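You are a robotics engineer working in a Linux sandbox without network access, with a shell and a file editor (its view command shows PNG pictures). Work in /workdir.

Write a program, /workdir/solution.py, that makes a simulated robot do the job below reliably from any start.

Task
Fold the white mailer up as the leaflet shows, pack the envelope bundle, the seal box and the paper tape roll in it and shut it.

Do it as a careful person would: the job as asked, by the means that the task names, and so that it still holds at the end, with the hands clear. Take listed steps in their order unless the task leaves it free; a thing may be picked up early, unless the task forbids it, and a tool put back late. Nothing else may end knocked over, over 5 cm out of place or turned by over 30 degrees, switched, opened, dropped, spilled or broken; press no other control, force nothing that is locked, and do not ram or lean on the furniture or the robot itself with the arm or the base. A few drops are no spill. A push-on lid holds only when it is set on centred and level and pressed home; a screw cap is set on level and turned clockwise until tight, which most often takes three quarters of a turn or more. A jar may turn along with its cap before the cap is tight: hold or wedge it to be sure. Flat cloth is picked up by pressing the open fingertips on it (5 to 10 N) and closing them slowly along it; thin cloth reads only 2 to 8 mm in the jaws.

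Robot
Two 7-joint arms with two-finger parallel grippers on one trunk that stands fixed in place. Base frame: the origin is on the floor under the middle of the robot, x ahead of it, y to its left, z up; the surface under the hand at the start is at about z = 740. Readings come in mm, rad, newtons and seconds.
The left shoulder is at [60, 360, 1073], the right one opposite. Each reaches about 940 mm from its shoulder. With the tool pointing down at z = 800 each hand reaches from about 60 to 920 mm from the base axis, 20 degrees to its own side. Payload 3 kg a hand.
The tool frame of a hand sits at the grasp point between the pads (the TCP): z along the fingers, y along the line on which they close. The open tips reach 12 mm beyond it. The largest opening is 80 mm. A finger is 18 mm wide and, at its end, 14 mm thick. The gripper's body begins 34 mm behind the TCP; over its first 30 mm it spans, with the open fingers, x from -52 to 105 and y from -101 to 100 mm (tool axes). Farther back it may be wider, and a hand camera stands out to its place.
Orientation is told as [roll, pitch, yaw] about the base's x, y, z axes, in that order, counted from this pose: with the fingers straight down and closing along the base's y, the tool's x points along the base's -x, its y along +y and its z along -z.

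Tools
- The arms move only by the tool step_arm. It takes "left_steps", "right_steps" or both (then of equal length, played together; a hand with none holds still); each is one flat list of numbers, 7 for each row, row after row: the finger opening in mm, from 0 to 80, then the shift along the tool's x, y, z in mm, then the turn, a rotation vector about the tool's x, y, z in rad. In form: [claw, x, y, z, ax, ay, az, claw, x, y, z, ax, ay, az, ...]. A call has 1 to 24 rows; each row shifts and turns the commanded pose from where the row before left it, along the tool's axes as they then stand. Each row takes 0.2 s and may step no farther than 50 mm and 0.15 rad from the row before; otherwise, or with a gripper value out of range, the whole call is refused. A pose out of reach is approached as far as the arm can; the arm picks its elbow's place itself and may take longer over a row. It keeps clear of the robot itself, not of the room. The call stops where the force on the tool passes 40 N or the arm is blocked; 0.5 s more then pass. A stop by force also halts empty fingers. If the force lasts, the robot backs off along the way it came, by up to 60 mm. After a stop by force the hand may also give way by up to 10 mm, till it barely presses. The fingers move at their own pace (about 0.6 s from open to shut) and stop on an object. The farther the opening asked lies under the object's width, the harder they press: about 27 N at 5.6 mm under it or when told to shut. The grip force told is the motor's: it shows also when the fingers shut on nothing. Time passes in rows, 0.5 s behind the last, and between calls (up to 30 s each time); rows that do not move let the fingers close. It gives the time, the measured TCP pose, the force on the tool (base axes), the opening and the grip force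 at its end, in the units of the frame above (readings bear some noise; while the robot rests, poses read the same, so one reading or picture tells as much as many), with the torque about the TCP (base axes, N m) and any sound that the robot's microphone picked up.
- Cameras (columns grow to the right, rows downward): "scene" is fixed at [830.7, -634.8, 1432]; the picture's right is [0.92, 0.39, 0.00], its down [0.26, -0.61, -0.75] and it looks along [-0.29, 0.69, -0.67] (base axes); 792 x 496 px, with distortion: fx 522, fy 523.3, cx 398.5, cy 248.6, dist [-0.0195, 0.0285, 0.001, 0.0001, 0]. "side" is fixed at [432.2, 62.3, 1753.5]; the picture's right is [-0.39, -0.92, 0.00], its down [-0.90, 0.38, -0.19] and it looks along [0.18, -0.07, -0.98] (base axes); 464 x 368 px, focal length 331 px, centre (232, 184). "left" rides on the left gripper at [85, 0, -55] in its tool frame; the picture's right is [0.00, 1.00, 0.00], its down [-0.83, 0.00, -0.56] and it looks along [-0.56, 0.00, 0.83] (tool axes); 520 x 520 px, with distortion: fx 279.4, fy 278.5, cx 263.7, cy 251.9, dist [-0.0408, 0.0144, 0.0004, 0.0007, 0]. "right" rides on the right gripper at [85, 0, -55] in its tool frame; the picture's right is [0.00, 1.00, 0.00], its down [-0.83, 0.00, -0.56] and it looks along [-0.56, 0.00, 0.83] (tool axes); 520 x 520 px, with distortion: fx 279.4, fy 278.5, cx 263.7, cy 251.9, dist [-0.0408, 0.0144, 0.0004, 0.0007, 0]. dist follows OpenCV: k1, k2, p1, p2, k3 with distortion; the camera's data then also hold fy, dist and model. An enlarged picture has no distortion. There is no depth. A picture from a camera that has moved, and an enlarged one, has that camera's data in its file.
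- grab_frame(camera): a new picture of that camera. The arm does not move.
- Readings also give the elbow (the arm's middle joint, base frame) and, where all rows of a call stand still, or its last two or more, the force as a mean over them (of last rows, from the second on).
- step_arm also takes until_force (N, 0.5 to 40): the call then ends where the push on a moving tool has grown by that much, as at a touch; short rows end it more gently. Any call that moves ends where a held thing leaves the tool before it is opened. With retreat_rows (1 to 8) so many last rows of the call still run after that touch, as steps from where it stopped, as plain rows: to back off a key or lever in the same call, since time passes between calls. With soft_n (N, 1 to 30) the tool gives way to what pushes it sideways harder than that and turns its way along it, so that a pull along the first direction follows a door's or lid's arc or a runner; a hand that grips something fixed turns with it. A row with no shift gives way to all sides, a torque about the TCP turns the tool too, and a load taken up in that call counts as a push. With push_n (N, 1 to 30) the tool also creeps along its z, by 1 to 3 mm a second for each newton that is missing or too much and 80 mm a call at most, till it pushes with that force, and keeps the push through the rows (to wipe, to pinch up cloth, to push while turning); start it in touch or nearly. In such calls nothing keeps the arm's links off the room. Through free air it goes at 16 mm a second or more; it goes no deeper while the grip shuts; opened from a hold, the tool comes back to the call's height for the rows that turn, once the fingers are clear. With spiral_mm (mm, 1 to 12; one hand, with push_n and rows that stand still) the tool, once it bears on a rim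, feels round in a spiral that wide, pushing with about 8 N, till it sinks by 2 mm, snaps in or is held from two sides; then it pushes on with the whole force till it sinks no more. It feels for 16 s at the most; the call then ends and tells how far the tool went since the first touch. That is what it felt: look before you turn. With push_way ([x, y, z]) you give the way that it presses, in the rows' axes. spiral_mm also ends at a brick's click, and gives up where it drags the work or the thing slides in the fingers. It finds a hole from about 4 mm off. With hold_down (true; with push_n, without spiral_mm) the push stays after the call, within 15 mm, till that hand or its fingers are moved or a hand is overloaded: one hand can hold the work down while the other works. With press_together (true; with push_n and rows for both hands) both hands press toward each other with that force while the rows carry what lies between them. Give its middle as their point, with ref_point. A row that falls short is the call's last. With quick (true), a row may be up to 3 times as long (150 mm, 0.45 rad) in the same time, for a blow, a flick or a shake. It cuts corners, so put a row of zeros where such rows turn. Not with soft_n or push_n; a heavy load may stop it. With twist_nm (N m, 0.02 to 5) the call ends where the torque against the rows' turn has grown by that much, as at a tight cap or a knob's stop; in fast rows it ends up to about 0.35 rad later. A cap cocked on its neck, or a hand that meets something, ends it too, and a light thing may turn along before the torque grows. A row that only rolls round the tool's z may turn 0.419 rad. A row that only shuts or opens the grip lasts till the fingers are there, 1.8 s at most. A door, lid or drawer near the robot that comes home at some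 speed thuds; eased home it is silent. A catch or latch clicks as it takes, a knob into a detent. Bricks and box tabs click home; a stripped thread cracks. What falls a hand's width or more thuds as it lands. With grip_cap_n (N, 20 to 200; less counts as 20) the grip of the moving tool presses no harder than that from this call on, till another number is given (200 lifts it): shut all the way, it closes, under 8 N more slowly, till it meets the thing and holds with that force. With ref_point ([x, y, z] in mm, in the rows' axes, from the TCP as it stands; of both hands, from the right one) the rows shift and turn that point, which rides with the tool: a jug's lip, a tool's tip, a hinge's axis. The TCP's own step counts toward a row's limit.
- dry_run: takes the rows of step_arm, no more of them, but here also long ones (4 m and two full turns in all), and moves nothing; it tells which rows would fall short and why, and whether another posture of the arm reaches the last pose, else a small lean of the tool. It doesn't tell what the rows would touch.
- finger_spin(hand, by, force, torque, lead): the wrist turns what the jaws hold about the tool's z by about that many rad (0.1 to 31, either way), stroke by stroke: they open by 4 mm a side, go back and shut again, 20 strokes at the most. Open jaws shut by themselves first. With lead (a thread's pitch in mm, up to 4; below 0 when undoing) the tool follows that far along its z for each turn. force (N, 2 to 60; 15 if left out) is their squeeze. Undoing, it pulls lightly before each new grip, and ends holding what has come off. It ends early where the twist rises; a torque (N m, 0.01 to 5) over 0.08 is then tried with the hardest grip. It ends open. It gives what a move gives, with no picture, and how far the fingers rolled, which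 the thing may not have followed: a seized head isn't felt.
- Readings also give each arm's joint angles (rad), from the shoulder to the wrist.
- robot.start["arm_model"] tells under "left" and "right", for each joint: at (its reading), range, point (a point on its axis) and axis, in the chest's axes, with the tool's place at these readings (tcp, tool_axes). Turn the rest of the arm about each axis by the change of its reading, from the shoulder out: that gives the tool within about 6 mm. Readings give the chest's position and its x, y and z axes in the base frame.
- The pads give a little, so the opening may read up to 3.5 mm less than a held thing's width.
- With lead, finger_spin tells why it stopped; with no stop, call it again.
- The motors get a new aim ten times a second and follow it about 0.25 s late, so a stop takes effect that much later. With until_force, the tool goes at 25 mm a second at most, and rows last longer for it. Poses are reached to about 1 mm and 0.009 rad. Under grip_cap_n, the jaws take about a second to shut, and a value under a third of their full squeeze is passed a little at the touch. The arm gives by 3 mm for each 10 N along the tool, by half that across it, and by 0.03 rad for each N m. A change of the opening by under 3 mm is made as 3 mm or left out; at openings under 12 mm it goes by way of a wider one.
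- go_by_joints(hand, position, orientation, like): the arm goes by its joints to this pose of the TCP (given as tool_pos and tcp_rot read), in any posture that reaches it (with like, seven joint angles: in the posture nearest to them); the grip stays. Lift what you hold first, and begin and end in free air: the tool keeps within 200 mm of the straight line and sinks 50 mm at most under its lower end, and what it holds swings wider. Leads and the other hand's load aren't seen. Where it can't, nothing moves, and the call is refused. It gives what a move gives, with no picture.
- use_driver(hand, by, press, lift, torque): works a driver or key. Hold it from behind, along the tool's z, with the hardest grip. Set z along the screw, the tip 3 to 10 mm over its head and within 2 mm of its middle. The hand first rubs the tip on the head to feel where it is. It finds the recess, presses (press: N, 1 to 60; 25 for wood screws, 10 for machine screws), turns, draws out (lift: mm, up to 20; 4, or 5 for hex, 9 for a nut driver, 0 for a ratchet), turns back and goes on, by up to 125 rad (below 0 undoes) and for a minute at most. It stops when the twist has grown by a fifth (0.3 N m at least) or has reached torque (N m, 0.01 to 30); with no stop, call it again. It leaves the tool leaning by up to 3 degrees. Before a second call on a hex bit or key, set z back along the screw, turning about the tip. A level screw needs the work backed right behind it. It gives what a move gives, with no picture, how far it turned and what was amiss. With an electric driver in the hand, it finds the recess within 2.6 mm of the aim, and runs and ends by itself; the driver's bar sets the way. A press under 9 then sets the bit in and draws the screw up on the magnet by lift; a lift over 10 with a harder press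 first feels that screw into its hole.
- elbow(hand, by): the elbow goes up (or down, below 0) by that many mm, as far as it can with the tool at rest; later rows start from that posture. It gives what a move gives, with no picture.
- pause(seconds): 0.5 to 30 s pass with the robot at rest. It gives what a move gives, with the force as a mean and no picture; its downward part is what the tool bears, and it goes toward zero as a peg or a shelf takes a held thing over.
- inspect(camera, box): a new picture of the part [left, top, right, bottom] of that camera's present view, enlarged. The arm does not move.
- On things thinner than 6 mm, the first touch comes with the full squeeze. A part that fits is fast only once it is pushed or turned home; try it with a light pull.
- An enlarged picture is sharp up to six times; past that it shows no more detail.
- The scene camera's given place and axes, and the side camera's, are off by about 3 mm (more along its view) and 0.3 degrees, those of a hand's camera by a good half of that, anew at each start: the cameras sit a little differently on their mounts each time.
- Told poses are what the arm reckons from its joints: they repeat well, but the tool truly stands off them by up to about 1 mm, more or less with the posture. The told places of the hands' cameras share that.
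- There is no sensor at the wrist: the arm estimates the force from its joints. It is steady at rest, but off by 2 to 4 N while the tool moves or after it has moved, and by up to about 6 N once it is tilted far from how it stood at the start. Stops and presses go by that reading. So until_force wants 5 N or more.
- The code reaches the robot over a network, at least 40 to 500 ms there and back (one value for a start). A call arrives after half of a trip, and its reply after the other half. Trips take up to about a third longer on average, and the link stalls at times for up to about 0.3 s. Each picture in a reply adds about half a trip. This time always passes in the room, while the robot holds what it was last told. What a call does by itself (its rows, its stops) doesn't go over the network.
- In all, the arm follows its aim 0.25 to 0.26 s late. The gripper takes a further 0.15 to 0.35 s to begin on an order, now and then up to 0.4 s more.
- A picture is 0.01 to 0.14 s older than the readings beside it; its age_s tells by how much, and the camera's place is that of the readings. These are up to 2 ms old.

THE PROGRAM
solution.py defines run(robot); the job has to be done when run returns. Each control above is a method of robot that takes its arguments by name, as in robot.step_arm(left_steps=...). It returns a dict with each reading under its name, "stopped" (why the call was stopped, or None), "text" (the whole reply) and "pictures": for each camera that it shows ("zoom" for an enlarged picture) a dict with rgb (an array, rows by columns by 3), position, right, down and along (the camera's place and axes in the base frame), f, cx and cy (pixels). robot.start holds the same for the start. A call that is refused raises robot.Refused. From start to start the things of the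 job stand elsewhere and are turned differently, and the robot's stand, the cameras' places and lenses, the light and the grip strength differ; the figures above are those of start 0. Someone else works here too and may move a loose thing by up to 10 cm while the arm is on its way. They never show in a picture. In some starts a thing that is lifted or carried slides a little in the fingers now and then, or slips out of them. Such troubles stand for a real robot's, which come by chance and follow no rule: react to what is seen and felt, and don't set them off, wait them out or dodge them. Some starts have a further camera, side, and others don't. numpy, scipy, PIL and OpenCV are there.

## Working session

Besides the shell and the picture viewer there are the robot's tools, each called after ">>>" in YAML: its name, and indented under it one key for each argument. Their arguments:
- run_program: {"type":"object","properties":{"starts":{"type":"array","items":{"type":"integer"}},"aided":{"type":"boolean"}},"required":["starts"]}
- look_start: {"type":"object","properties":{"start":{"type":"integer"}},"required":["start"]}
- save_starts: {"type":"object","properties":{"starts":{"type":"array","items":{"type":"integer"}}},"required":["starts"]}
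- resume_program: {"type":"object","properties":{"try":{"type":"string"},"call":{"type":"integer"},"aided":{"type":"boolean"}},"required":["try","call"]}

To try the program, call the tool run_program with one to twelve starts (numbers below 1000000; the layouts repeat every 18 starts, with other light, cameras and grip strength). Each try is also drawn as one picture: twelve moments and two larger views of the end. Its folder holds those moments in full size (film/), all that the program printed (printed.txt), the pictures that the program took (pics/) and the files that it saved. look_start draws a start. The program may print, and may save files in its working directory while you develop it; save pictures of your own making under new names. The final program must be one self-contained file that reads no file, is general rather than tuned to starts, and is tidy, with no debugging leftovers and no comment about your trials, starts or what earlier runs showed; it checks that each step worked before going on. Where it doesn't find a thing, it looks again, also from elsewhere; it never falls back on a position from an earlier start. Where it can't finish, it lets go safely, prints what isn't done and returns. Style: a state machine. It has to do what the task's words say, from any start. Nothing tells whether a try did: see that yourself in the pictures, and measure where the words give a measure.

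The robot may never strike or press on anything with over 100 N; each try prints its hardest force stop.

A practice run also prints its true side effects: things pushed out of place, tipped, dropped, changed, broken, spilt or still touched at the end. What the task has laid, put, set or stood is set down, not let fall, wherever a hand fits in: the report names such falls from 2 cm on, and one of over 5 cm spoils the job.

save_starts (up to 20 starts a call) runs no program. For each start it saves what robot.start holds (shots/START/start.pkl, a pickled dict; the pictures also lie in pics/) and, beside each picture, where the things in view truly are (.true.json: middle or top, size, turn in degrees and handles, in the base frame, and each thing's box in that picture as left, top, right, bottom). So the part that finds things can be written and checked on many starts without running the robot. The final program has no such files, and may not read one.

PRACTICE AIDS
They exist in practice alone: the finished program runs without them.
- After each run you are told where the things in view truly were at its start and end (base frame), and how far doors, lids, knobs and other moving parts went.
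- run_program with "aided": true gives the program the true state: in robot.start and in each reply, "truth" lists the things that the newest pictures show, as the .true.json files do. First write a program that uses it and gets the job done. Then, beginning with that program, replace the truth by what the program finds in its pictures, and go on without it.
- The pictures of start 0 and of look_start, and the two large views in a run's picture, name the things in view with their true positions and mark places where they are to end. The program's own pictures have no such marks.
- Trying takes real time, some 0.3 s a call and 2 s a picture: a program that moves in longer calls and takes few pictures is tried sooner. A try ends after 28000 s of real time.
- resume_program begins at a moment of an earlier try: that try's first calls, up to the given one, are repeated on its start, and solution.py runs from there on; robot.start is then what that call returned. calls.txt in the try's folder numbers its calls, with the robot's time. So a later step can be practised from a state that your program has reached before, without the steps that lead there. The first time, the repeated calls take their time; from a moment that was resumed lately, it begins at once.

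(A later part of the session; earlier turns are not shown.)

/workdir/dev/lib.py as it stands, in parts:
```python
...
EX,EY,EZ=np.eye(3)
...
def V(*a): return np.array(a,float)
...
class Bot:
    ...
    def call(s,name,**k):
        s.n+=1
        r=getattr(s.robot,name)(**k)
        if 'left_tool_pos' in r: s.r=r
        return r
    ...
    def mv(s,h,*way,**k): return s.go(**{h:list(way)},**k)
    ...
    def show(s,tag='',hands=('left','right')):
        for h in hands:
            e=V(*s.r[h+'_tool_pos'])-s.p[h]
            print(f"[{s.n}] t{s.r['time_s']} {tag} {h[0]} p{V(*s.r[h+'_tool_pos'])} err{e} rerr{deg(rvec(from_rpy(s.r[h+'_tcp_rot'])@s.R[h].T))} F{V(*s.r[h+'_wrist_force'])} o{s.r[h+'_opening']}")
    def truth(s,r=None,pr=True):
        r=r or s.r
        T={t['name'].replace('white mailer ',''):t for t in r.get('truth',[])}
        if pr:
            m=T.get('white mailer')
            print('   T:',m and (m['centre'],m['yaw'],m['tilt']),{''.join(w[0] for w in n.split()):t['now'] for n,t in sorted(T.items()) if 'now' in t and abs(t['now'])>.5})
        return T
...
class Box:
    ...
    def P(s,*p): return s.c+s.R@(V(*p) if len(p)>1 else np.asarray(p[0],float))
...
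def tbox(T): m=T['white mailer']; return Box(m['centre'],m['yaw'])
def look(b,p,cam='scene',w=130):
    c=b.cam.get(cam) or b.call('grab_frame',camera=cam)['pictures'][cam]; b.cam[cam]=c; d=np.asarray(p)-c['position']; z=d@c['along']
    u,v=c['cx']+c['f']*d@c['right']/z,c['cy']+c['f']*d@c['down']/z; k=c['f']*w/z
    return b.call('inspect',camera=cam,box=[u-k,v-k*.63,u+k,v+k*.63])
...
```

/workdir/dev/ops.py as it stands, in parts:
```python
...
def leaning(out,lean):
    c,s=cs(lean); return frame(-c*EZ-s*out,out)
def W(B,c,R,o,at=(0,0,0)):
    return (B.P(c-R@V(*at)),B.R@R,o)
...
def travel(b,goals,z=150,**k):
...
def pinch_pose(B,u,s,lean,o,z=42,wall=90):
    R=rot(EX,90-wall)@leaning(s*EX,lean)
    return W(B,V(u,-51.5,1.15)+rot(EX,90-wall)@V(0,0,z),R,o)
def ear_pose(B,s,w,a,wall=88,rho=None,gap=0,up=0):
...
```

View /workdir/pics/m.png

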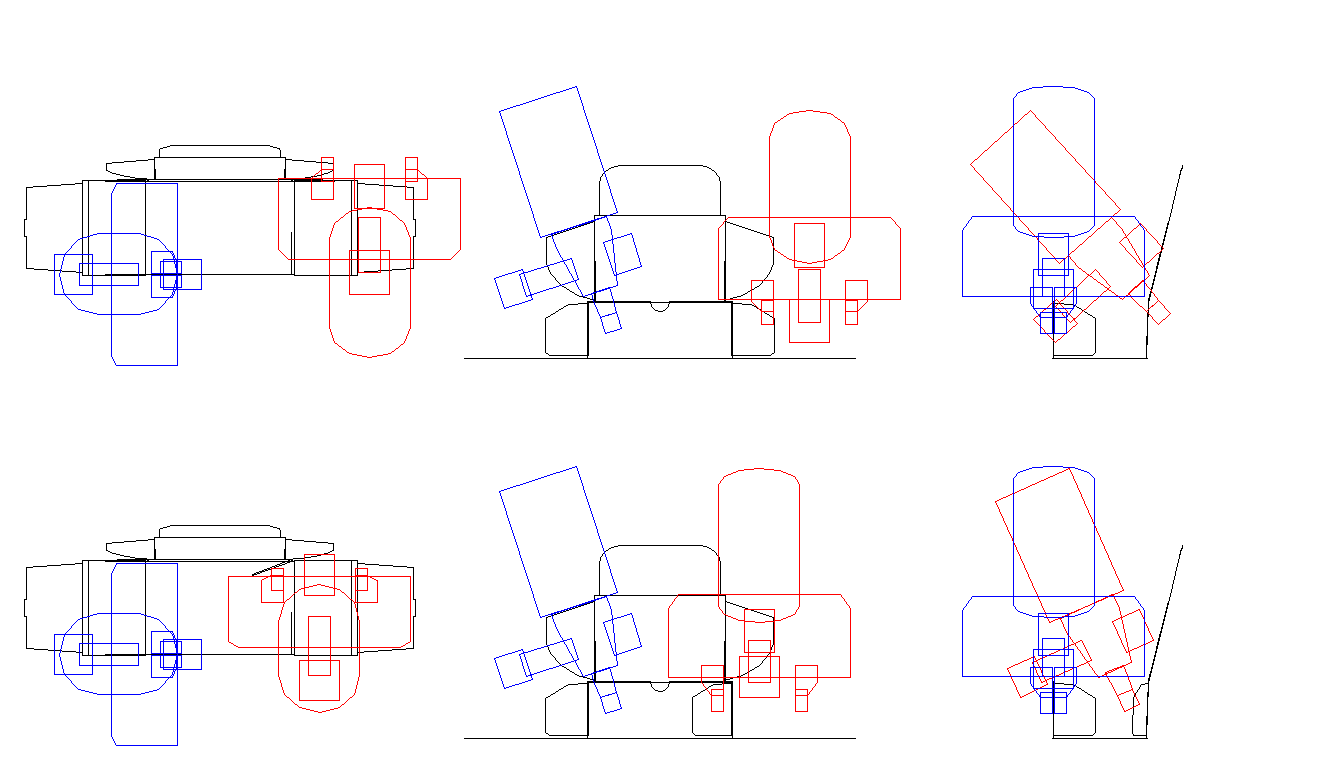

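```bash
cd /workdir; ls; ls dev; cat dev/lib.py; cat dev/ops.py
```

```text
dev
pics
runs
shots
solution.py
start0
summ.py
L
c1.py
c2.py
cam.py
chk.py
e1.py
e10.py
e11.py
e12.py
e13.py
e14.py
e2.py
e3.py
e4.py
e5.py
e6.py
e7.py
e8.py
e9.py
geo.py
lib.py
map.py
mk.sh
mont.py
o1.py
o2.py
ops.py
piv.py
import numpy as np, time, json
from scipy.spatial.transform import Rotation as Rot
np.set_printoptions(precision=1,suppress=True,linewidth=200)
DOWN=np.diag([-1.,1,-1])
EX,EY,EZ=np.eye(3)
rad=np.radians; deg=np.degrees
def V(*a): return np.array(a,float)
def unit(v): return np.asarray(v,float)/np.linalg.norm(v)
def rot(axis,d): return Rot.from_rotvec(unit(axis)*rad(d)).as_matrix()
def from_rpy(rpy): return Rot.from_euler('xyz',rpy).as_matrix()@DOWN
def to_rpy(R): return Rot.from_matrix(R@DOWN).as_euler('xyz')
def frame(z,x):
    z=unit(z); x=unit(np.asarray(x,float)-z*np.dot(x,z)); return np.column_stack([x,np.cross(z,x),z])
def rvec(R): return Rot.from_matrix(R).as_rotvec()
class Bot:
    def __init__(s,robot):
        s.robot=robot; s.r=robot.start; s.p={}; s.R={}; s.o={}; s.n=0; s.cam=dict(robot.start['pictures'])
        for h in ('left','right'): s.sync(h); s.o[h]=float(np.clip(s.r[h+'_opening'],0,80))
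    def sync(s,h):
        s.p[h]=np.array(s.r[h+'_tool_pos'],float); s.R[h]=from_rpy(s.r[h+'_tcp_rot'])
    def call(s,name,**k):
        s.n+=1
        r=getattr(s.robot,name)(**k)
        if 'left_tool_pos' in r: s.r=r
        return r
    def rows(s,h,way,step,turn):
        p,R,o=s.p[h],s.R[h],s.o[h]; out=[]
        for w in way:
            p1=p if w[0] is None else np.asarray(w[0],float); R1=R if len(w)<2 or w[1] is None else w[1]; o1=o if len(w)<3 or w[2] is None else w[2]
            rv=rvec(R.T@R1); n=max(1,int(np.ceil(np.linalg.norm(p1-p)/step-1e-6)),int(np.ceil(np.linalg.norm(rv)/turn-1e-6)))
            out+=[(p+(p1-p)*i/n,R@Rot.from_rotvec(rv*i/n).as_matrix(),o1) for i in range(1,n+1)]
            p,R,o=p1,R1,o1
        return out
    def flat(s,h,poses):
        p,R=s.p[h],s.R[h]; f=[]
        for p1,R1,o in poses:
            f+=[float(o),*map(float,R.T@(p1-p)),*map(float,rvec(R.T@R1))]; p,R=p1,R1
        return f
    def go(s,left=None,right=None,step=40,turn=.14,**k):
        P={h:s.rows(h,w,step,turn) for h,w in (('left',left),('right',right)) if w}
        n=max(map(len,P.values()))
        for h in P: P[h]+=[P[h][-1]]*(n-len(P[h]))
        for i in range(0,n,24):
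            r=s.call('step_arm',**{h+'_steps':s.flat(h,P[h][i:i+24]) for h in P},**k)
            for h in P: s.p[h],s.R[h],s.o[h]=P[h][i:i+24][-1]
            if r['stopped']:
                print('  STOP',r['stopped'][:260])
                for h in P: s.sync(h)
                return r
        return r
    def mv(s,h,*way,**k): return s.go(**{h:list(way)},**k)
    def jump(s,h,p,R,like=None):
        k={} if like is None else {'like':list(map(float,like))}
        r=s.call('go_by_joints',hand=h,position=list(map(float,p)),orientation=list(map(float,to_rpy(R))),**k)
        s.p[h],s.R[h]=np.array(p,float),R
        return r
    def show(s,tag='',hands=('left','right')):
        for h in hands:
            e=V(*s.r[h+'_tool_pos'])-s.p[h]
            print(f"[{s.n}] t{s.r['time_s']} {tag} {h[0]} p{V(*s.r[h+'_tool_pos'])} err{e} rerr{deg(rvec(from_rpy(s.r[h+'_tcp_rot'])@s.R[h].T))} F{V(*s.r[h+'_wrist_force'])} o{s.r[h+'_opening']}")
    def truth(s,r=None,pr=True):
        r=r or s.r
        T={t['name'].replace('white mailer ',''):t for t in r.get('truth',[])}
        if pr:
            m=T.get('white mailer')
            print('   T:',m and (m['centre'],m['yaw'],m['tilt']),{''.join(w[0] for w in n.split()):t['now'] for n,t in sorted(T.items()) if 'now' in t and abs(t['now'])>.5})
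        return T
TZ=740.
class Box:
    def __init__(s,c,yaw): s.c=V(c[0],c[1],TZ); s.yaw=yaw; s.R=rot(EZ,yaw)
    def P(s,*p): return s.c+s.R@(V(*p) if len(p)>1 else np.asarray(p[0],float))
    def inv(s,p): return s.R.T@(np.asarray(p,float)-s.c)
def tbox(T): m=T['white mailer']; return Box(m['centre'],m['yaw'])
def look(b,p,cam='scene',w=130):
    c=b.cam.get(cam) or b.call('grab_frame',camera=cam)['pictures'][cam]; b.cam[cam]=c; d=np.asarray(p)-c['position']; z=d@c['along']
    u,v=c['cx']+c['f']*d@c['right']/z,c['cy']+c['f']*d@c['down']/z; k=c['f']*w/z
    return b.call('inspect',camera=cam,box=[u-k,v-k*.63,u+k,v+k*.63])
import builtins
_log=open('log.txt','w')
def print(*a): builtins.print(*a,file=_log,flush=True)
def hold(b,h,n=12,**k):
    R=b.R[h]; r=b.mv(h,(None,),(None,),(None,),push_n=n,hold_down=True,push_way=list(map(float,R.T@-EZ)),**k); b.sync(h); return r
def cs(d): return np.cos(rad(d)),np.sin(rad(d))
def leaning(out,lean):
    c,s=cs(lean); return frame(-c*EZ-s*out,out)
def W(B,c,R,o,at=(0,0,0)):
    return (B.P(c-R@V(*at)),B.R@R,o)
LEAD=(-9,0,11.5)
def heading(h,R):
    a=deg(np.arctan2(R[1,0],R[0,0])); lo=95 if h=='right' else -95
    return (a-lo)%360+lo
def travel(b,goals,z=150,**k):
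    # up, across (turning the way the wrist allows), down
    ways={}
    for h,(p,R,o) in goals.items():
        p0,R0=b.p[h],b.R[h]; a0,a1=heading(h,R0),heading(h,R); top=TZ+z
        q0,q1=V(*p0[:2],max(p0[2],top)),V(*p[:2],max(p[2],top)); w=[(q0,R0)] if q0[2]>p0[2]+1 else []
        L0,L1=rot(EZ,-a0)@R0,rot(EZ,-a1)@R
        for t in (.34,.67,1): w.append((q0+(q1-q0)*t,rot(EZ,a0+(a1-a0)*t)@L0@Rot.from_rotvec(rvec(L0.T@L1)*t).as_matrix(),o))
        if q1[2]>p[2]+1: w.append((p,R,o))
        ways[h]=w
    return b.go(**ways,step=45,**k)
def press_pose(B,c,out,lean,o=80,up=4): return W(B,V(c[0],c[1],2.3+up),leaning(out,lean),o,(9,0,11.5))
def nick(b,h,B,side,out,hinge,edge,lap,top,o):
    R=leaning(out,0); L=edge-hinge
    b.mv(h,W(B,side+out*(edge+9)+5*EZ,R,o,LEAD))
    b.mv(h,W(B,side+out*(edge+9)-5*EZ,R,o,LEAD),until_force=6); z0=b.p[h][2]-TZ-11.5+.2
    at=lambda a,d:W(B,side+out*(hinge+(L-d)*cs(a)[0])+EZ*(z0+(L-d)*cs(a)[1]),R,o,LEAD)
    b.mv(h,at(0,-9),at(0,lap),step=4); b.show('in',[h])
    b.mv(h,*[at(a,lap) for a in np.linspace(0,top,13)[1:]]); b.show('up',[h]); b.truth()
    b.mv(h,at(top,-12),at(top/2,-14),at(0,-12),step=15); b.truth()
    return z0
def swing(B,side,out,hinge,L,a,lean,o,deep=11,lap=0):
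    c,s=cs(a); R=leaning(out,lean); d=c*out+s*EZ; n=s*out-c*EZ; H=side+out*hinge+1.15*(EZ+n)
    return W(B,H+(L-lap)*d+deep*(R[:,2] if a+lean<90 else -d),R,o,LEAD)

def release(b,h,up=25):
    p=b.p[h]; r=b.mv(h,(p+40*EZ,)); b.sync(h)
    if r['stopped']: b.mv(h,(p+40*EZ,)); b.sync(h)
    return r
def pinch_pose(B,u,s,lean,o,z=42,wall=90):
    R=rot(EX,90-wall)@leaning(s*EX,lean)
    return W(B,V(u,-51.5,1.15)+rot(EX,90-wall)@V(0,0,z),R,o)
def ear_pose(B,s,w,a,wall=88,rho=None,gap=0,up=0):
    c,sn=cs(a); d=V(s*c,-w*sn,0); n=V(s*sn,w*c,0); H=V(s*79.9,w*(51.5+50*cs(wall)[0]),0)
    lean=np.interp(a,(15,80),(42,24)) if w>0 else 0
    R=leaning(-EY,lean); r=rho or np.interp(a,(10,90),(33,42))
    z=np.interp(a,(15,80),(51,46)); first=(9*w,s*53.5,-4)
    if a<=90: return W(B,H+r*d+(1.15+gap)*n+(z+up)*EZ,R,80,first)
    second=(-9*w,s*53.5,11.5); e=R@(V(*second)-first)
    r=np.interp(a,(90,160),(42-w*e[1],25))
    return W(B,H+r*d+(1.15+gap)*n+(z+e[2]+up)*EZ,R,80,second)
```

```bash
cd /workdir; cat dev/geo.py; cat dev/chk.py; cat dev/mk.sh dev/L; cat dev/e14.py
```

```text
import numpy as np
from scipy.spatial.transform import Rotation as Rot
def rot(axis,d): a=np.asarray(axis,float); return Rot.from_rotvec(a/np.linalg.norm(a)*np.radians(d)).as_matrix()
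def arc(c,r,a0,a1,n=5): return [(c[0]+r*np.cos(t),c[1]+r*np.sin(t)) for t in np.radians(np.linspace(a0,a1,n))]
def panels():
    P={'floor':(None,None,None,[(-83.3,-51.5),(83.3,-51.5),(83.3,51.5),(-83.3,51.5)]),
       'fw':('floor',(0,-51.5),(-1,0),[(-80.5,-51.5),(80.5,-51.5),(80.5,-115)]+arc((0,-115),11,0,180,7)+[(-80.5,-115)]),
       'bw':('floor',(0,51.5),(1,0),[(-80.5,51.5),(80.5,51.5),(80.5,114.6),(-80.5,114.6)]),
       'l':('bw',(0,114.6),(1,0),[(-73,114.6),(73,114.6),(73,214.2),(-73,214.2)]),
       'tf':('l',(0,214.2),(1,0),[(-67.5,214.2),(67.5,214.2)]+arc((45.5,249),22,0,90)+arc((-45.5,249),22,90,180))}
    ear=[(3.5,0),(3.5,43),(7,47),(45.5,47),(60,22),(61.5,0)]
    for n,s in (('r',1),('l',-1)):
        ax=(0,-s)
        P[n+'fe']=('fw',(s*79.9,0),ax,[(s*(79.9+l),-51.5-h) for h,l in ear])
        P[n+'be']=('bw',(s*79.9,0),ax,[(s*(79.9+l),51.5+h) for h,l in ear])
        P[n+'ow']=('floor',(s*83.3,0),ax,[(s*83.3,-53),(s*146.3,-53),(s*146.3,53),(s*83.3,53)])
        P[n+'wt']=(n+'ow',(s*146.3,0),ax,[(s*146.3,-53),(s*153.1,-53),(s*153.1,53),(s*146.3,53)])
        P[n+'iw']=(n+'wt',(s*153.1,0),ax,[(s*u,v) for u,v in [(153.1,-49),(214.5,-45.5),(214.5,-9.5),(217.5,-9.5),(217.5,9.5),(214.5,9.5),(214.5,45.5),(153.1,49)]])
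        P[n+'lw']=('l',(s*72,0),ax,[(s*u,v) for u,v in [(72,117),(92,122),(110,134),(122,147),(126.5,159),(126.5,188.5),(73,207.5)]])
    return P
PAN=panels()
def poses(A):
    T={}
    for n,(par,pt,ax,poly) in PAN.items():
        if par is None: T[n]=(np.eye(3),np.zeros(3)); continue
        R=rot((*ax,0),A.get(n,0)); c=np.array((*pt,1.15)); Rp,tp=T[par]
        T[n]=(Rp@R,Rp@(c-R@c)+tp)
    return T
def polys(A):
    T=poses(A); return {n:np.array([(*p,1.15) for p in PAN[n][3]])@T[n][0].T+T[n][1] for n in PAN}
import sys; sys.path.insert(0,'/workdir/dev')
from geo import *
from PIL import Image,ImageDraw
from scipy.spatial import ConvexHull,cKDTree
EX,EY,EZ=np.eye(3)
def V(*a): return np.array(a,float)
def unit(v): return np.asarray(v,float)/np.linalg.norm(v)
def frame(z,x):
    z=unit(z); x=unit(np.asarray(x,float)-z*np.dot(x,z)); return np.column_stack([x,np.cross(z,x),z])
def loft(*secs):
    return np.array([(x,y,z) for z,x0,x1,y0,y1 in secs for x in (x0,x1) for y in (y0,y1)],float)
def parts(o):
    P={}
    for n,s in (('+',1),('-',-1)):
        P['tip'+n]=loft((11.5,-9,9,s*o/2,s*(o/2+13.5)),(-7.5,-9,9,s*o/2,s*(o/2+13.5)))
        P['fin'+n]=loft((-7.5,-9,9,s*o/2,s*(o/2+13.5)),(-24,-10.5,10.5,s*o/2,s*(o/2+24.5)),(-36,-10.5,10.5,s*o/2,s*(o/2+24.5)))
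    P['body']=loft((-35,-20,20,-101,101),(-95,-32,32,-101,101),(-112,-32,32,-90,90))
    P['box']=loft((-47,-52,-20,-16.5,16.5),(-85,-52,-20,-16.5,16.5))
    P['cam']=loft((-50,75,108,-22,22),(-85,75,108,-22,22))
    P['brk']=loft((-55,20,80,-12,12),(-80,20,80,-12,12))
    P['wrist']=np.array([(45*np.cos(t),45*np.sin(t),z) for t in np.arange(12)*np.pi/6 for z in (-112,-260)])
    return P
def hand(p,R,o): return {n:v@R.T+p for n,v in parts(o).items()}
def slab(poly):
    n=unit(np.cross(poly[1]-poly[0],poly[2]-poly[1])); return np.vstack([poly+1.15*n,poly-1.15*n])
def dist(A,B):
    # Gilbert's algorithm on convex point sets; 0 when they overlap
    w=A[0]-B[0]
    W=[w]
    from scipy.optimize import nnls
    for i in range(60):
        s=A[np.argmin(A@w)]-B[np.argmax(B@w)]
        if w@w-w@s<1e-2*np.sqrt(w@w)+1e-9: break
        W.append(s); M=np.array(W).T
        x,_=nnls(np.vstack([M,1e4*np.ones(len(W))]),V(0,0,0,1e4)); w=M@x/x.sum(); W=[q for q,k in zip(W,x) if k>1e-9]
        if w@w<1e-4: return 0.
    return float(np.sqrt(w@w))
def pairs(H,G,lim):
    out=[]
    for a,A in H.items():
        for b,B in G.items():
            if np.linalg.norm(np.maximum(0,np.maximum(A.min(0)-B.max(0),B.min(0)-A.max(0))))>lim: continue
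            d=dist(A,B)
            if d<lim: out.append((round(d,1),a,b))
    return sorted(out)
def report(tag,A,hs,lim=8):
    G={n:slab(p) for n,p in polys(A).items()}; Hs=[hand(*h) for h in hs]; s=tag+':'
    for i,H in enumerate(Hs):
        s+=f' | h{i} '+' '.join(f'{a}/{b}={d}' for d,a,b in pairs(H,G,lim)[:6])
        s+=''.join(f' {a}/table={v[:,2].min():.0f}' for a,v in H.items() if v[:,2].min()<22 and a[:3] not in('tip','fin'))
    if len(Hs)>1: s+=' | hh '+' '.join(f'{a}/{b}={d}' for d,a,b in pairs(*Hs,25)[:3])
    print(s)
def draw(A,hs,views=((EX,EY),(EX,EZ),(EY,EZ)),S=.9,W=440,H=380):
    im=Image.new('RGB',(W*len(views),H),'white'); D=ImageDraw.Draw(im)
    for k,(a,b) in enumerate(views):
        px=lambda p:(k*W+W/2+S*(p@a),(H*.6 if b[2]<.5 else H-20)-S*(p@b))
        for p in polys(A).values(): D.polygon([px(q) for q in p],outline='black')
        for h,c in zip(hs,('red','blue')):
            for v in hand(*h).values():
                q=np.array([px(t) for t in v]); D.polygon([tuple(t) for t in q[ConvexHull(q).vertices]],outline=c)
    return im
def sheet(ims,f='/workdir/pics/m.png'): Image.fromarray(np.vstack([np.array(i) for i in ims])).save(f)
#!/bin/sh
cat /workdir/dev/lib.py "$@" > /workdir/solution.py
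#!/bin/sh
d=$(ls -d /workdir/runs/* | tail -1); date; echo $d; cat $d/log.txt $d/printed.txt 2>/dev/null | tail -${1:-100}
def pinch_pose(B,u,s,lean,o,z=42,wall=90):
    # pinch of the front wall, camera toward s*u, leaning that way
    R=rot(EX,90-wall)@leaning(s*EX,lean)
    return W(B,V(u,-51.5,1.15)+rot(EX,90-wall)@V(0,0,z),R,o)
def run(robot):
    b=Bot(robot); B=Box((649,-23),-174)
    F,K=('left','right') if B.R[1,1]<0 else ('right','left'); near=EX*np.sign(-B.R[0,0])
    side=near*30; b.truth(b.call('grab_frame',camera='side'))
    tip=lambda a:swing(B,side,EY,51.5,219.5,a,38,6,10,2)
    b.mv(K,*[tip(a) for a in np.linspace(92,135,10)]); b.call('pause',seconds=2)
    b.mv(K,*[tip(a) for a in np.linspace(130,62,10)],W(B,side+V(0,150,58),leaning(EY,38),6,LEAD),W(B,side+V(0,85,55),leaning(EY,38),6,LEAD))
    b.mv(K,swing(B,side,EY,51.5,63.1,92,38,6),step=8); b.show('92'); b.truth()
    b.mv(K,*[swing(B,side,EY,51.5,63.1,a,38,6) for a in np.linspace(92,148,14)]); b.show('over'); b.truth()
    release(b,F); b.show('rel'); b.truth()
    lid=lambda a,L=156:swing(B,V(0,0,38),-EY,-1,L,a,np.interp(a,(20,75),(50,35)),30,18)
    b.mv(F,W(B,near*200+V(0,-100,150),leaning(near,10),30,LEAD))
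    travel(b,{F:lid(20,195)},z=150); b.show('pre'); b.truth()
    b.mv(F,lid(20),*[lid(a) for a in np.linspace(20,78,12)],step=15); b.show('lifted'); b.truth()
    look(b,B.P(0,0,80),w=200); b.call('pause',seconds=4); b.truth()
    b.mv(F,lid(65),lid(50),lid(45,200)); b.truth()
    b.mv(K,*[swing(B,side,EY,51.5,63.1,a,np.interp(a,(80,130),(50,38)),6) for a in np.linspace(140,95,8)],W(B,side+V(0,150,75),leaning(EY,45),6,LEAD),W(B,side+V(0,260,150),leaning(EY,10),6,LEAD)); b.truth()
    B=tbox(b.truth(b.call('grab_frame',camera='side')))
    s=-near[0]
    travel(b,{F:pinch_pose(B,s*45,s,0,30,90)},z=130); b.show('above')
    b.mv(F,pinch_pose(B,s*45,s,0,30),step=15); b.mv(F,(None,None,0)); b.mv(F,(None,)); b.show('pinched'); B=tbox(b.truth())
    b.truth(look(b,B.P(0,0,80),w=220))
    ways=[]
    for t in np.linspace(0,1,16)[1:]:
        C=Box(B.c+(V(600,-20,0)-B.c)*t,B.yaw+(-90-B.yaw)*t); p,R,o=pinch_pose(C,s*45,s,0,0); ways.append((p+EZ*3*(t<1),R,0))
    b.mv(F,*ways); b.show('turned'); b.truth(); b.truth(look(b,B.P(0,0,80),w=220))
```

```bash
cd /workdir; ls runs | tail -5; ls runs/024_start5 runs/024_start5/pics runs/024_start5/film; tail -5 runs/024_start5/calls.txt; ls start0/pics; cat dev/mont.py; cat dev/c2.py
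```

```text
020_start5
021_start5
022_start5
023_start5
024_start5
runs/024_start5:
calls.txt
film
film.png
log.txt
pics
printed.txt
solution.py

runs/024_start5/film:
00_76s.png
01_82s.png
02_88s.png
03_88s.png
04_93s.png
05_100s.png
06_103s.png
07_110s.png
08_118s.png
09_118s.png
10_125s.png
11_125s.png

runs/024_start5/pics:
051_side.json
051_side.png
065_scene.json
065_scene.png
066_zoom.json
066_zoom.png
071_side.json
071_side.png
077_zoom.json
077_zoom.png
080_zoom.json
080_zoom.png
55 120.5 s step_arm
56 121.3 s step_arm
57 121.4 s inspect
58 125.1 s step_arm
59 125.2 s inspect
000_left.json
000_left.png
000_right.json
000_right.png
000_scene.json
000_scene.png
000_side.json
000_side.png
import sys,glob
from PIL import Image,ImageDraw
d=sorted(glob.glob('/workdir/runs/*'))[-1]
pat=sys.argv[1] if len(sys.argv)>1 else '*zoom'
if len(sys.argv)>2: d=glob.glob('/workdir/runs/'+sys.argv[2]+'*')[0]
fs=sorted(glob.glob(f'{d}/pics/{pat}.png')); 
if len(sys.argv)>3: fs=fs[int(sys.argv[3]):]
ims=[Image.open(f).convert('RGB') for f in fs]
n=len(ims); c=1 if n==1 else 2 if n<=4 else 3 if n<=12 else 4; w=min(792,1500//c); H=max(int(w*i.height/i.width) for i in ims)
M=Image.new('RGB',(c*w,-(-n//c)*H))
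for i,(im,f) in enumerate(zip(ims,fs)):
    im=im.resize((w,int(w*im.height/im.width)),Image.LANCZOS); ImageDraw.Draw(im).text((4,4),f.split('/')[-1],fill='yellow'); M.paste(im,(i%c*w,i//c*H))
M.save('/workdir/pics/m.png')
from chk import *
rad=np.radians; deg=np.degrees; TZ=0
class B:
    R=np.eye(3)
    P=staticmethod(lambda p:p)
exec(open('/workdir/dev/ops.py').read())
ims=[]
Hh=pinch_pose(B,-55,-1,18,2.3)
for w,n in ((-1,'rfe'),(1,'rbe')):
  for a in (-25,0,20,40,60,90,95,120,145,160):
    K=ear_pose(B,1,w,a); A={'fw':90,'bw':88,'l':-12,n:a}
    if w>0: A['rfe']=90
    report(f'{n} {a} {K[0].round()}',A,[K,Hh],10)
    if a in(0,160) and w>0: ims.append(draw(A,[K,Hh]))
sheet(ims)
```

View /workdir/start0/pics/000_scene.png

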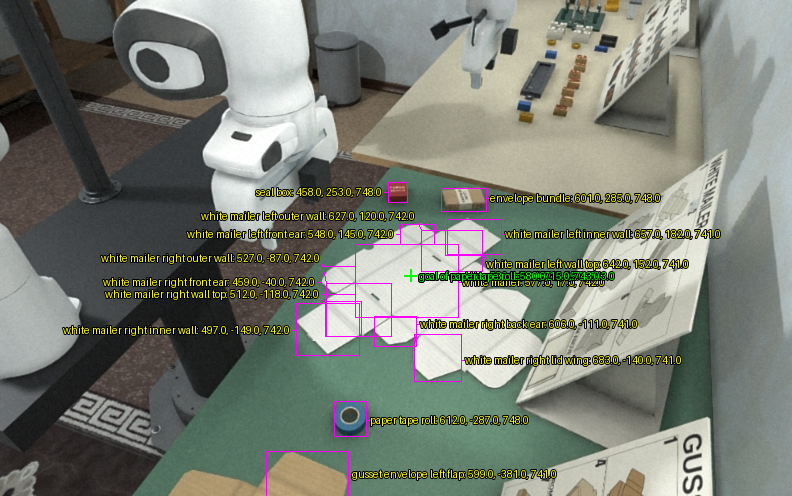

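```bash
cd /workdir; python3 dev/mont.py '*zoom' 024 -2; cat runs/024_start5/log.txt | tail -30
```

```text
   T: ([649.0, -23.0, 742.0], -174.0, 0) {'bw': 76.6, 'fw': 85.8, 'l': 20.6, 'rfe': -9.1, 'riw': 0.6, 'tf': 4.7}
[5] t89.7 92 l p[474.6 -42.  757.2] err[ 0.1 -0.1  0. ] rerr[0. 0. 0.] F[-5.6 -1.  16.9] o70.0
[5] t89.7 92 r p[627.  -91.1 796.9] err[ 1.  -0.3  0.1] rerr[ 0.1 -0.1 -0.1] F[ 0.3 -3.5 -0.7] o6.3
   T: ([649.0, -23.0, 742.0], -174.0, 0) {'bw': 91.4, 'fw': 85.8, 'l': 9.2, 'rfe': -9.1}
[6] t93.1 over l p[475.  -41.9 757.2] err[0.5 0.  0. ] rerr[-0.  -0.1  0.3] F[-3.7 -1.4 17.7] o70.0
[6] t93.1 over r p[623.3 -52.  778.7] err[ 1.8 -3.9  5.4] rerr[ 0.3 -0.3 -0. ] F[ -3.7 -12.1  12.4] o6.1
   T: ([649.0, -22.0, 741.0], -174.0, 0) {'bw': 140.5, 'fw': 85.8, 'lbe': -5.7, 'l': 9.1, 'rbe': -5.7, 'rfe': -9.1}
[7] t94.1 rel l p[473.6 -41.4 789.1] err[0. 0. 0.] rerr[0. 0. 0.] F[-4.7 -1.8  0.4] o69.9
[7] t94.1 rel r p[623.6 -49.4 778.4] err[ 2.1 -1.3  5.1] rerr[ 0.4 -0.2 -0. ] F[-1.2 -6.3 10.8] o6.1
   T: ([649.0, -20.0, 741.0], -174.0, 0) {'bw': 141.8, 'fw': 85.6, 'lbe': -10.5, 'l': 9.0, 'rbe': -10.5, 'rfe': -9.1}
[9] t99.7 pre l p[630.7 159.7 833.7] err[0.9 0.3 0. ] rerr[-0.2  0.2 -0.1] F[-1.1 -2.6 -0.3] o29.8
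[9] t99.7 pre r p[623.6 -49.  777.9] err[ 2.1 -0.9  4.6] rerr[ 0.2 -0.2 -0.1] F[-2.3 -4.7 11. ] o6.3
   T: ([649.0, -20.0, 741.0], -174.0, 0) {'bw': 142.5, 'fw': 85.6, 'lbe': -13.2, 'l': 9.0, 'rbe': -13.2, 'rfe': -9.1, 'tf': 1.3}
[10] t103.3 lifted l p[645.1  20.1 918. ] err[ 0.6  0.5 -0.2] rerr[0.1 0.3 0.3] F[ 0.3  0.9 -1. ] o29.8
[10] t103.3 lifted r p[623.8 -49.5 778.4] err[ 2.3 -1.4  5.1] rerr[ 0.3 -0.2 -0.1] F[-2.7 -5.9 12.3] o6.3
   T: ([649.0, -20.0, 741.0], -174.0, 0) {'bw': 141.5, 'fw': 85.6, 'lbe': -11.4, 'l': -39.3, 'rbe': -11.4, 'rfe': -9.1, 'tf': -3.3}
   T: ([649.0, -20.0, 741.0], -174.0, 0) {'bw': 141.5, 'fw': 85.6, 'lbe': -11.4, 'l': -39.2, 'rbe': -11.4, 'rfe': -9.1, 'tf': -3.3}
   T: ([649.0, -20.0, 741.0], -174.0, 0) {'bw': 142.3, 'fw': 85.6, 'lbe': -12.5, 'l': -18.8, 'rbe': -12.5, 'rfe': -9.1, 'tf': -1.4}
   T: ([648.0, -11.0, 741.0], -175.0, 0) {'bw': 80.5, 'fw': 85.4, 'lfe': -9.1, 'l': -18.2, 'rfe': -9.1, 'tf': -1.3}
   T: ([648.0, -11.0, 741.0], -175.0, 0) {'bw': 80.5, 'fw': 85.4, 'lfe': -9.1, 'l': -18.2, 'rfe': -9.1, 'tf': -1.3}
[17] t117.8 above l p[689.4  44.6 830.6] err[ 1.1  0.4 -0.5] rerr[-0.2  0.2  0.1] F[-2.3 -1.2  1. ] o29.8
[17] t117.8 above r p[ 648.  -296.1  900. ] err[ 0.5 -0.6  0.2] rerr[ 0.1  0.  -0.3] F[-0.9 -1.3 -0.3] o6.3
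[20] t121.3 pinched l p[689.1  44.6 783.1] err[ 0.8  0.4 -0. ] rerr[0.2 0.  0.2] F[-1.3 -1.7  0.4] o2.5
[20] t121.3 pinched r p[ 648.2 -296.1  899.8] err[ 0.7 -0.6  0. ] rerr[ 0.1  0.  -0.3] F[-0.9 -1.2 -0.6] o6.3
   T: ([648.0, -11.0, 742.0], -175.0, 0) {'bw': 78.2, 'fw': 90.2, 'lbe': -0.9, 'lfe': -9.1, 'l': -18.3, 'rfe': -9.1, 'tf': -1.3}
   T: ([648.0, -11.0, 742.0], -175.0, 0) {'bw': 78.1, 'fw': 90.2, 'lbe': -0.9, 'lfe': -9.1, 'l': -18.3, 'rfe': -9.1, 'tf': -1.3}
[22] t125.1 turned l p[548.9  25.5 783.3] err[0.4 0.5 0.1] rerr[ 0.  -0.2  0.2] F[-1.7 -1.1  0.6] o2.5
[22] t125.1 turned r p[ 648.2 -296.1  899.8] err[ 0.7 -0.6  0. ] rerr[ 0.1  0.  -0.3] F[-0.9 -2.  -0.1] o6.3
   T: ([601.0, -20.0, 742.0], -90.0, 0) {'bw': 76.8, 'fw': 89.4, 'lbe': -0.9, 'lfe': -9.1, 'l': -18.3, 'rfe': -9.1}
   T: ([601.0, -20.0, 742.0], -90.0, 0) {'bw': 76.8, 'fw': 89.4, 'lbe': -0.9, 'lfe': -9.1, 'l': -18.3, 'rfe': -9.1}
```

View /workdir/pics/m.png

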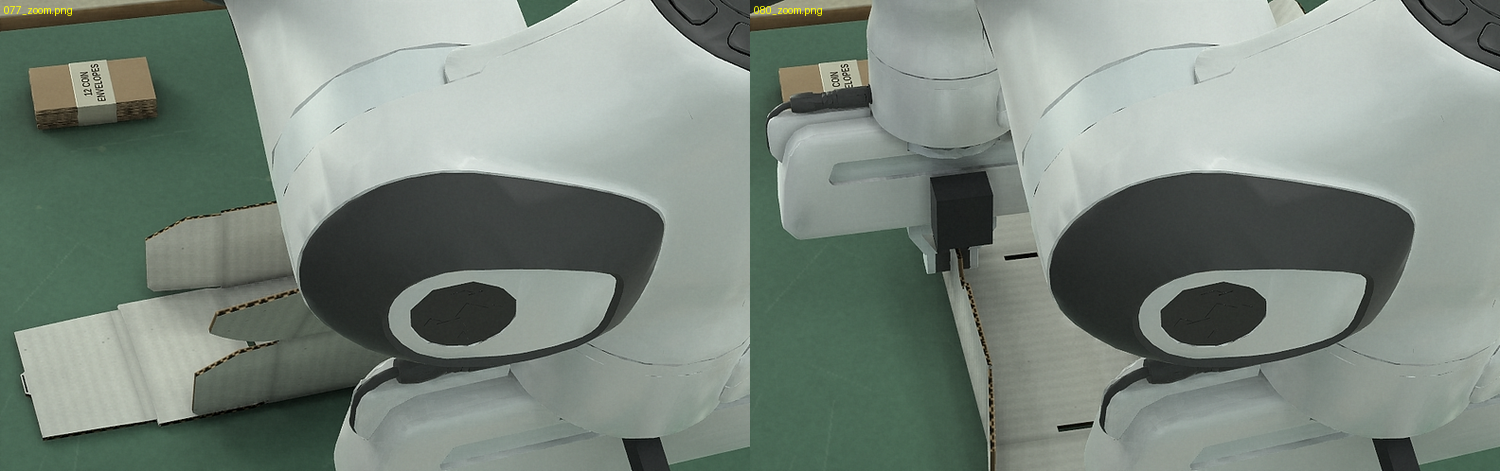

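```bash
cd /workdir; cat > dev/e15.py <<'E'
def tr(b,cam='left'):
    return b.truth(b.call('grab_frame',camera=cam))
def run(robot):
    b=Bot(robot); B=Box((601,-20),-90); H,K='left','right'; b.o[H]=0
    b.truth(); b.call('pause',seconds=20); b.truth()
    b.mv(H,(None,None,20)); b.mv(H,pinch_pose(B,-55,-1,18,20),step=10); b.mv(H,(None,None,0)); b.mv(H,(None,)); b.show('repinch'); B=tbox(b.truth())
    s=1
    E=lambda w,a,**k:ear_pose(B,s,w,a,**k)
    travel(b,{K:E(-1,-12,gap=8,up=60)},z=130); b.show('pre'); 
    b.mv(K,E(-1,-12,gap=8),step=20); b.show('at'); b.truth()
    b.mv(K,*[E(-1,a) for a in np.linspace(-10,90,11)]); b.show('90'); b.truth()
    b.mv(K,*[E(-1,a) for a in np.linspace(91,155,9)]); b.show('155'); b.truth(); look(b,B.P(60,0,40),w=150)
    b.call('pause',seconds=3)
    b.mv(K,*[E(-1,a) for a in np.linspace(150,91,6)],E(-1,80),E(-1,70,gap=5),E(-1,70,gap=5,up=40)); b.show('back'); b.truth()
    E=lambda w,a,**k:ear_pose(B,s,w,a,wall=76,**k)
    b.mv(K,E(1,-5,rho=70,gap=-15,up=30),E(1,-5,rho=70,gap=4),E(1,-5,gap=4),step=20); b.show('at'); b.truth(); look(b,B.P(60,0,40),w=150)
    b.mv(K,*[E(1,a) for a in np.linspace(0,90,10)]); b.show('90'); b.truth()
    b.mv(K,*[E(1,a) for a in np.linspace(91,155,9)]); b.show('155'); b.truth(); look(b,B.P(60,0,40),w=150)
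    b.call('pause',seconds=3)
    b.mv(K,*[E(1,a) for a in np.linspace(150,91,6)],E(1,80),E(1,70,gap=5),E(1,70,gap=5,up=40)); b.show('back'); b.truth()
    travel(b,{K:W(B,V(150,-120,200),leaning(-EY,0),80)},z=150); b.truth(look(b,B.P(20,0,40),w=170))
E
dev/mk.sh dev/ops.py dev/e15.py
```

```text
(no output)
```

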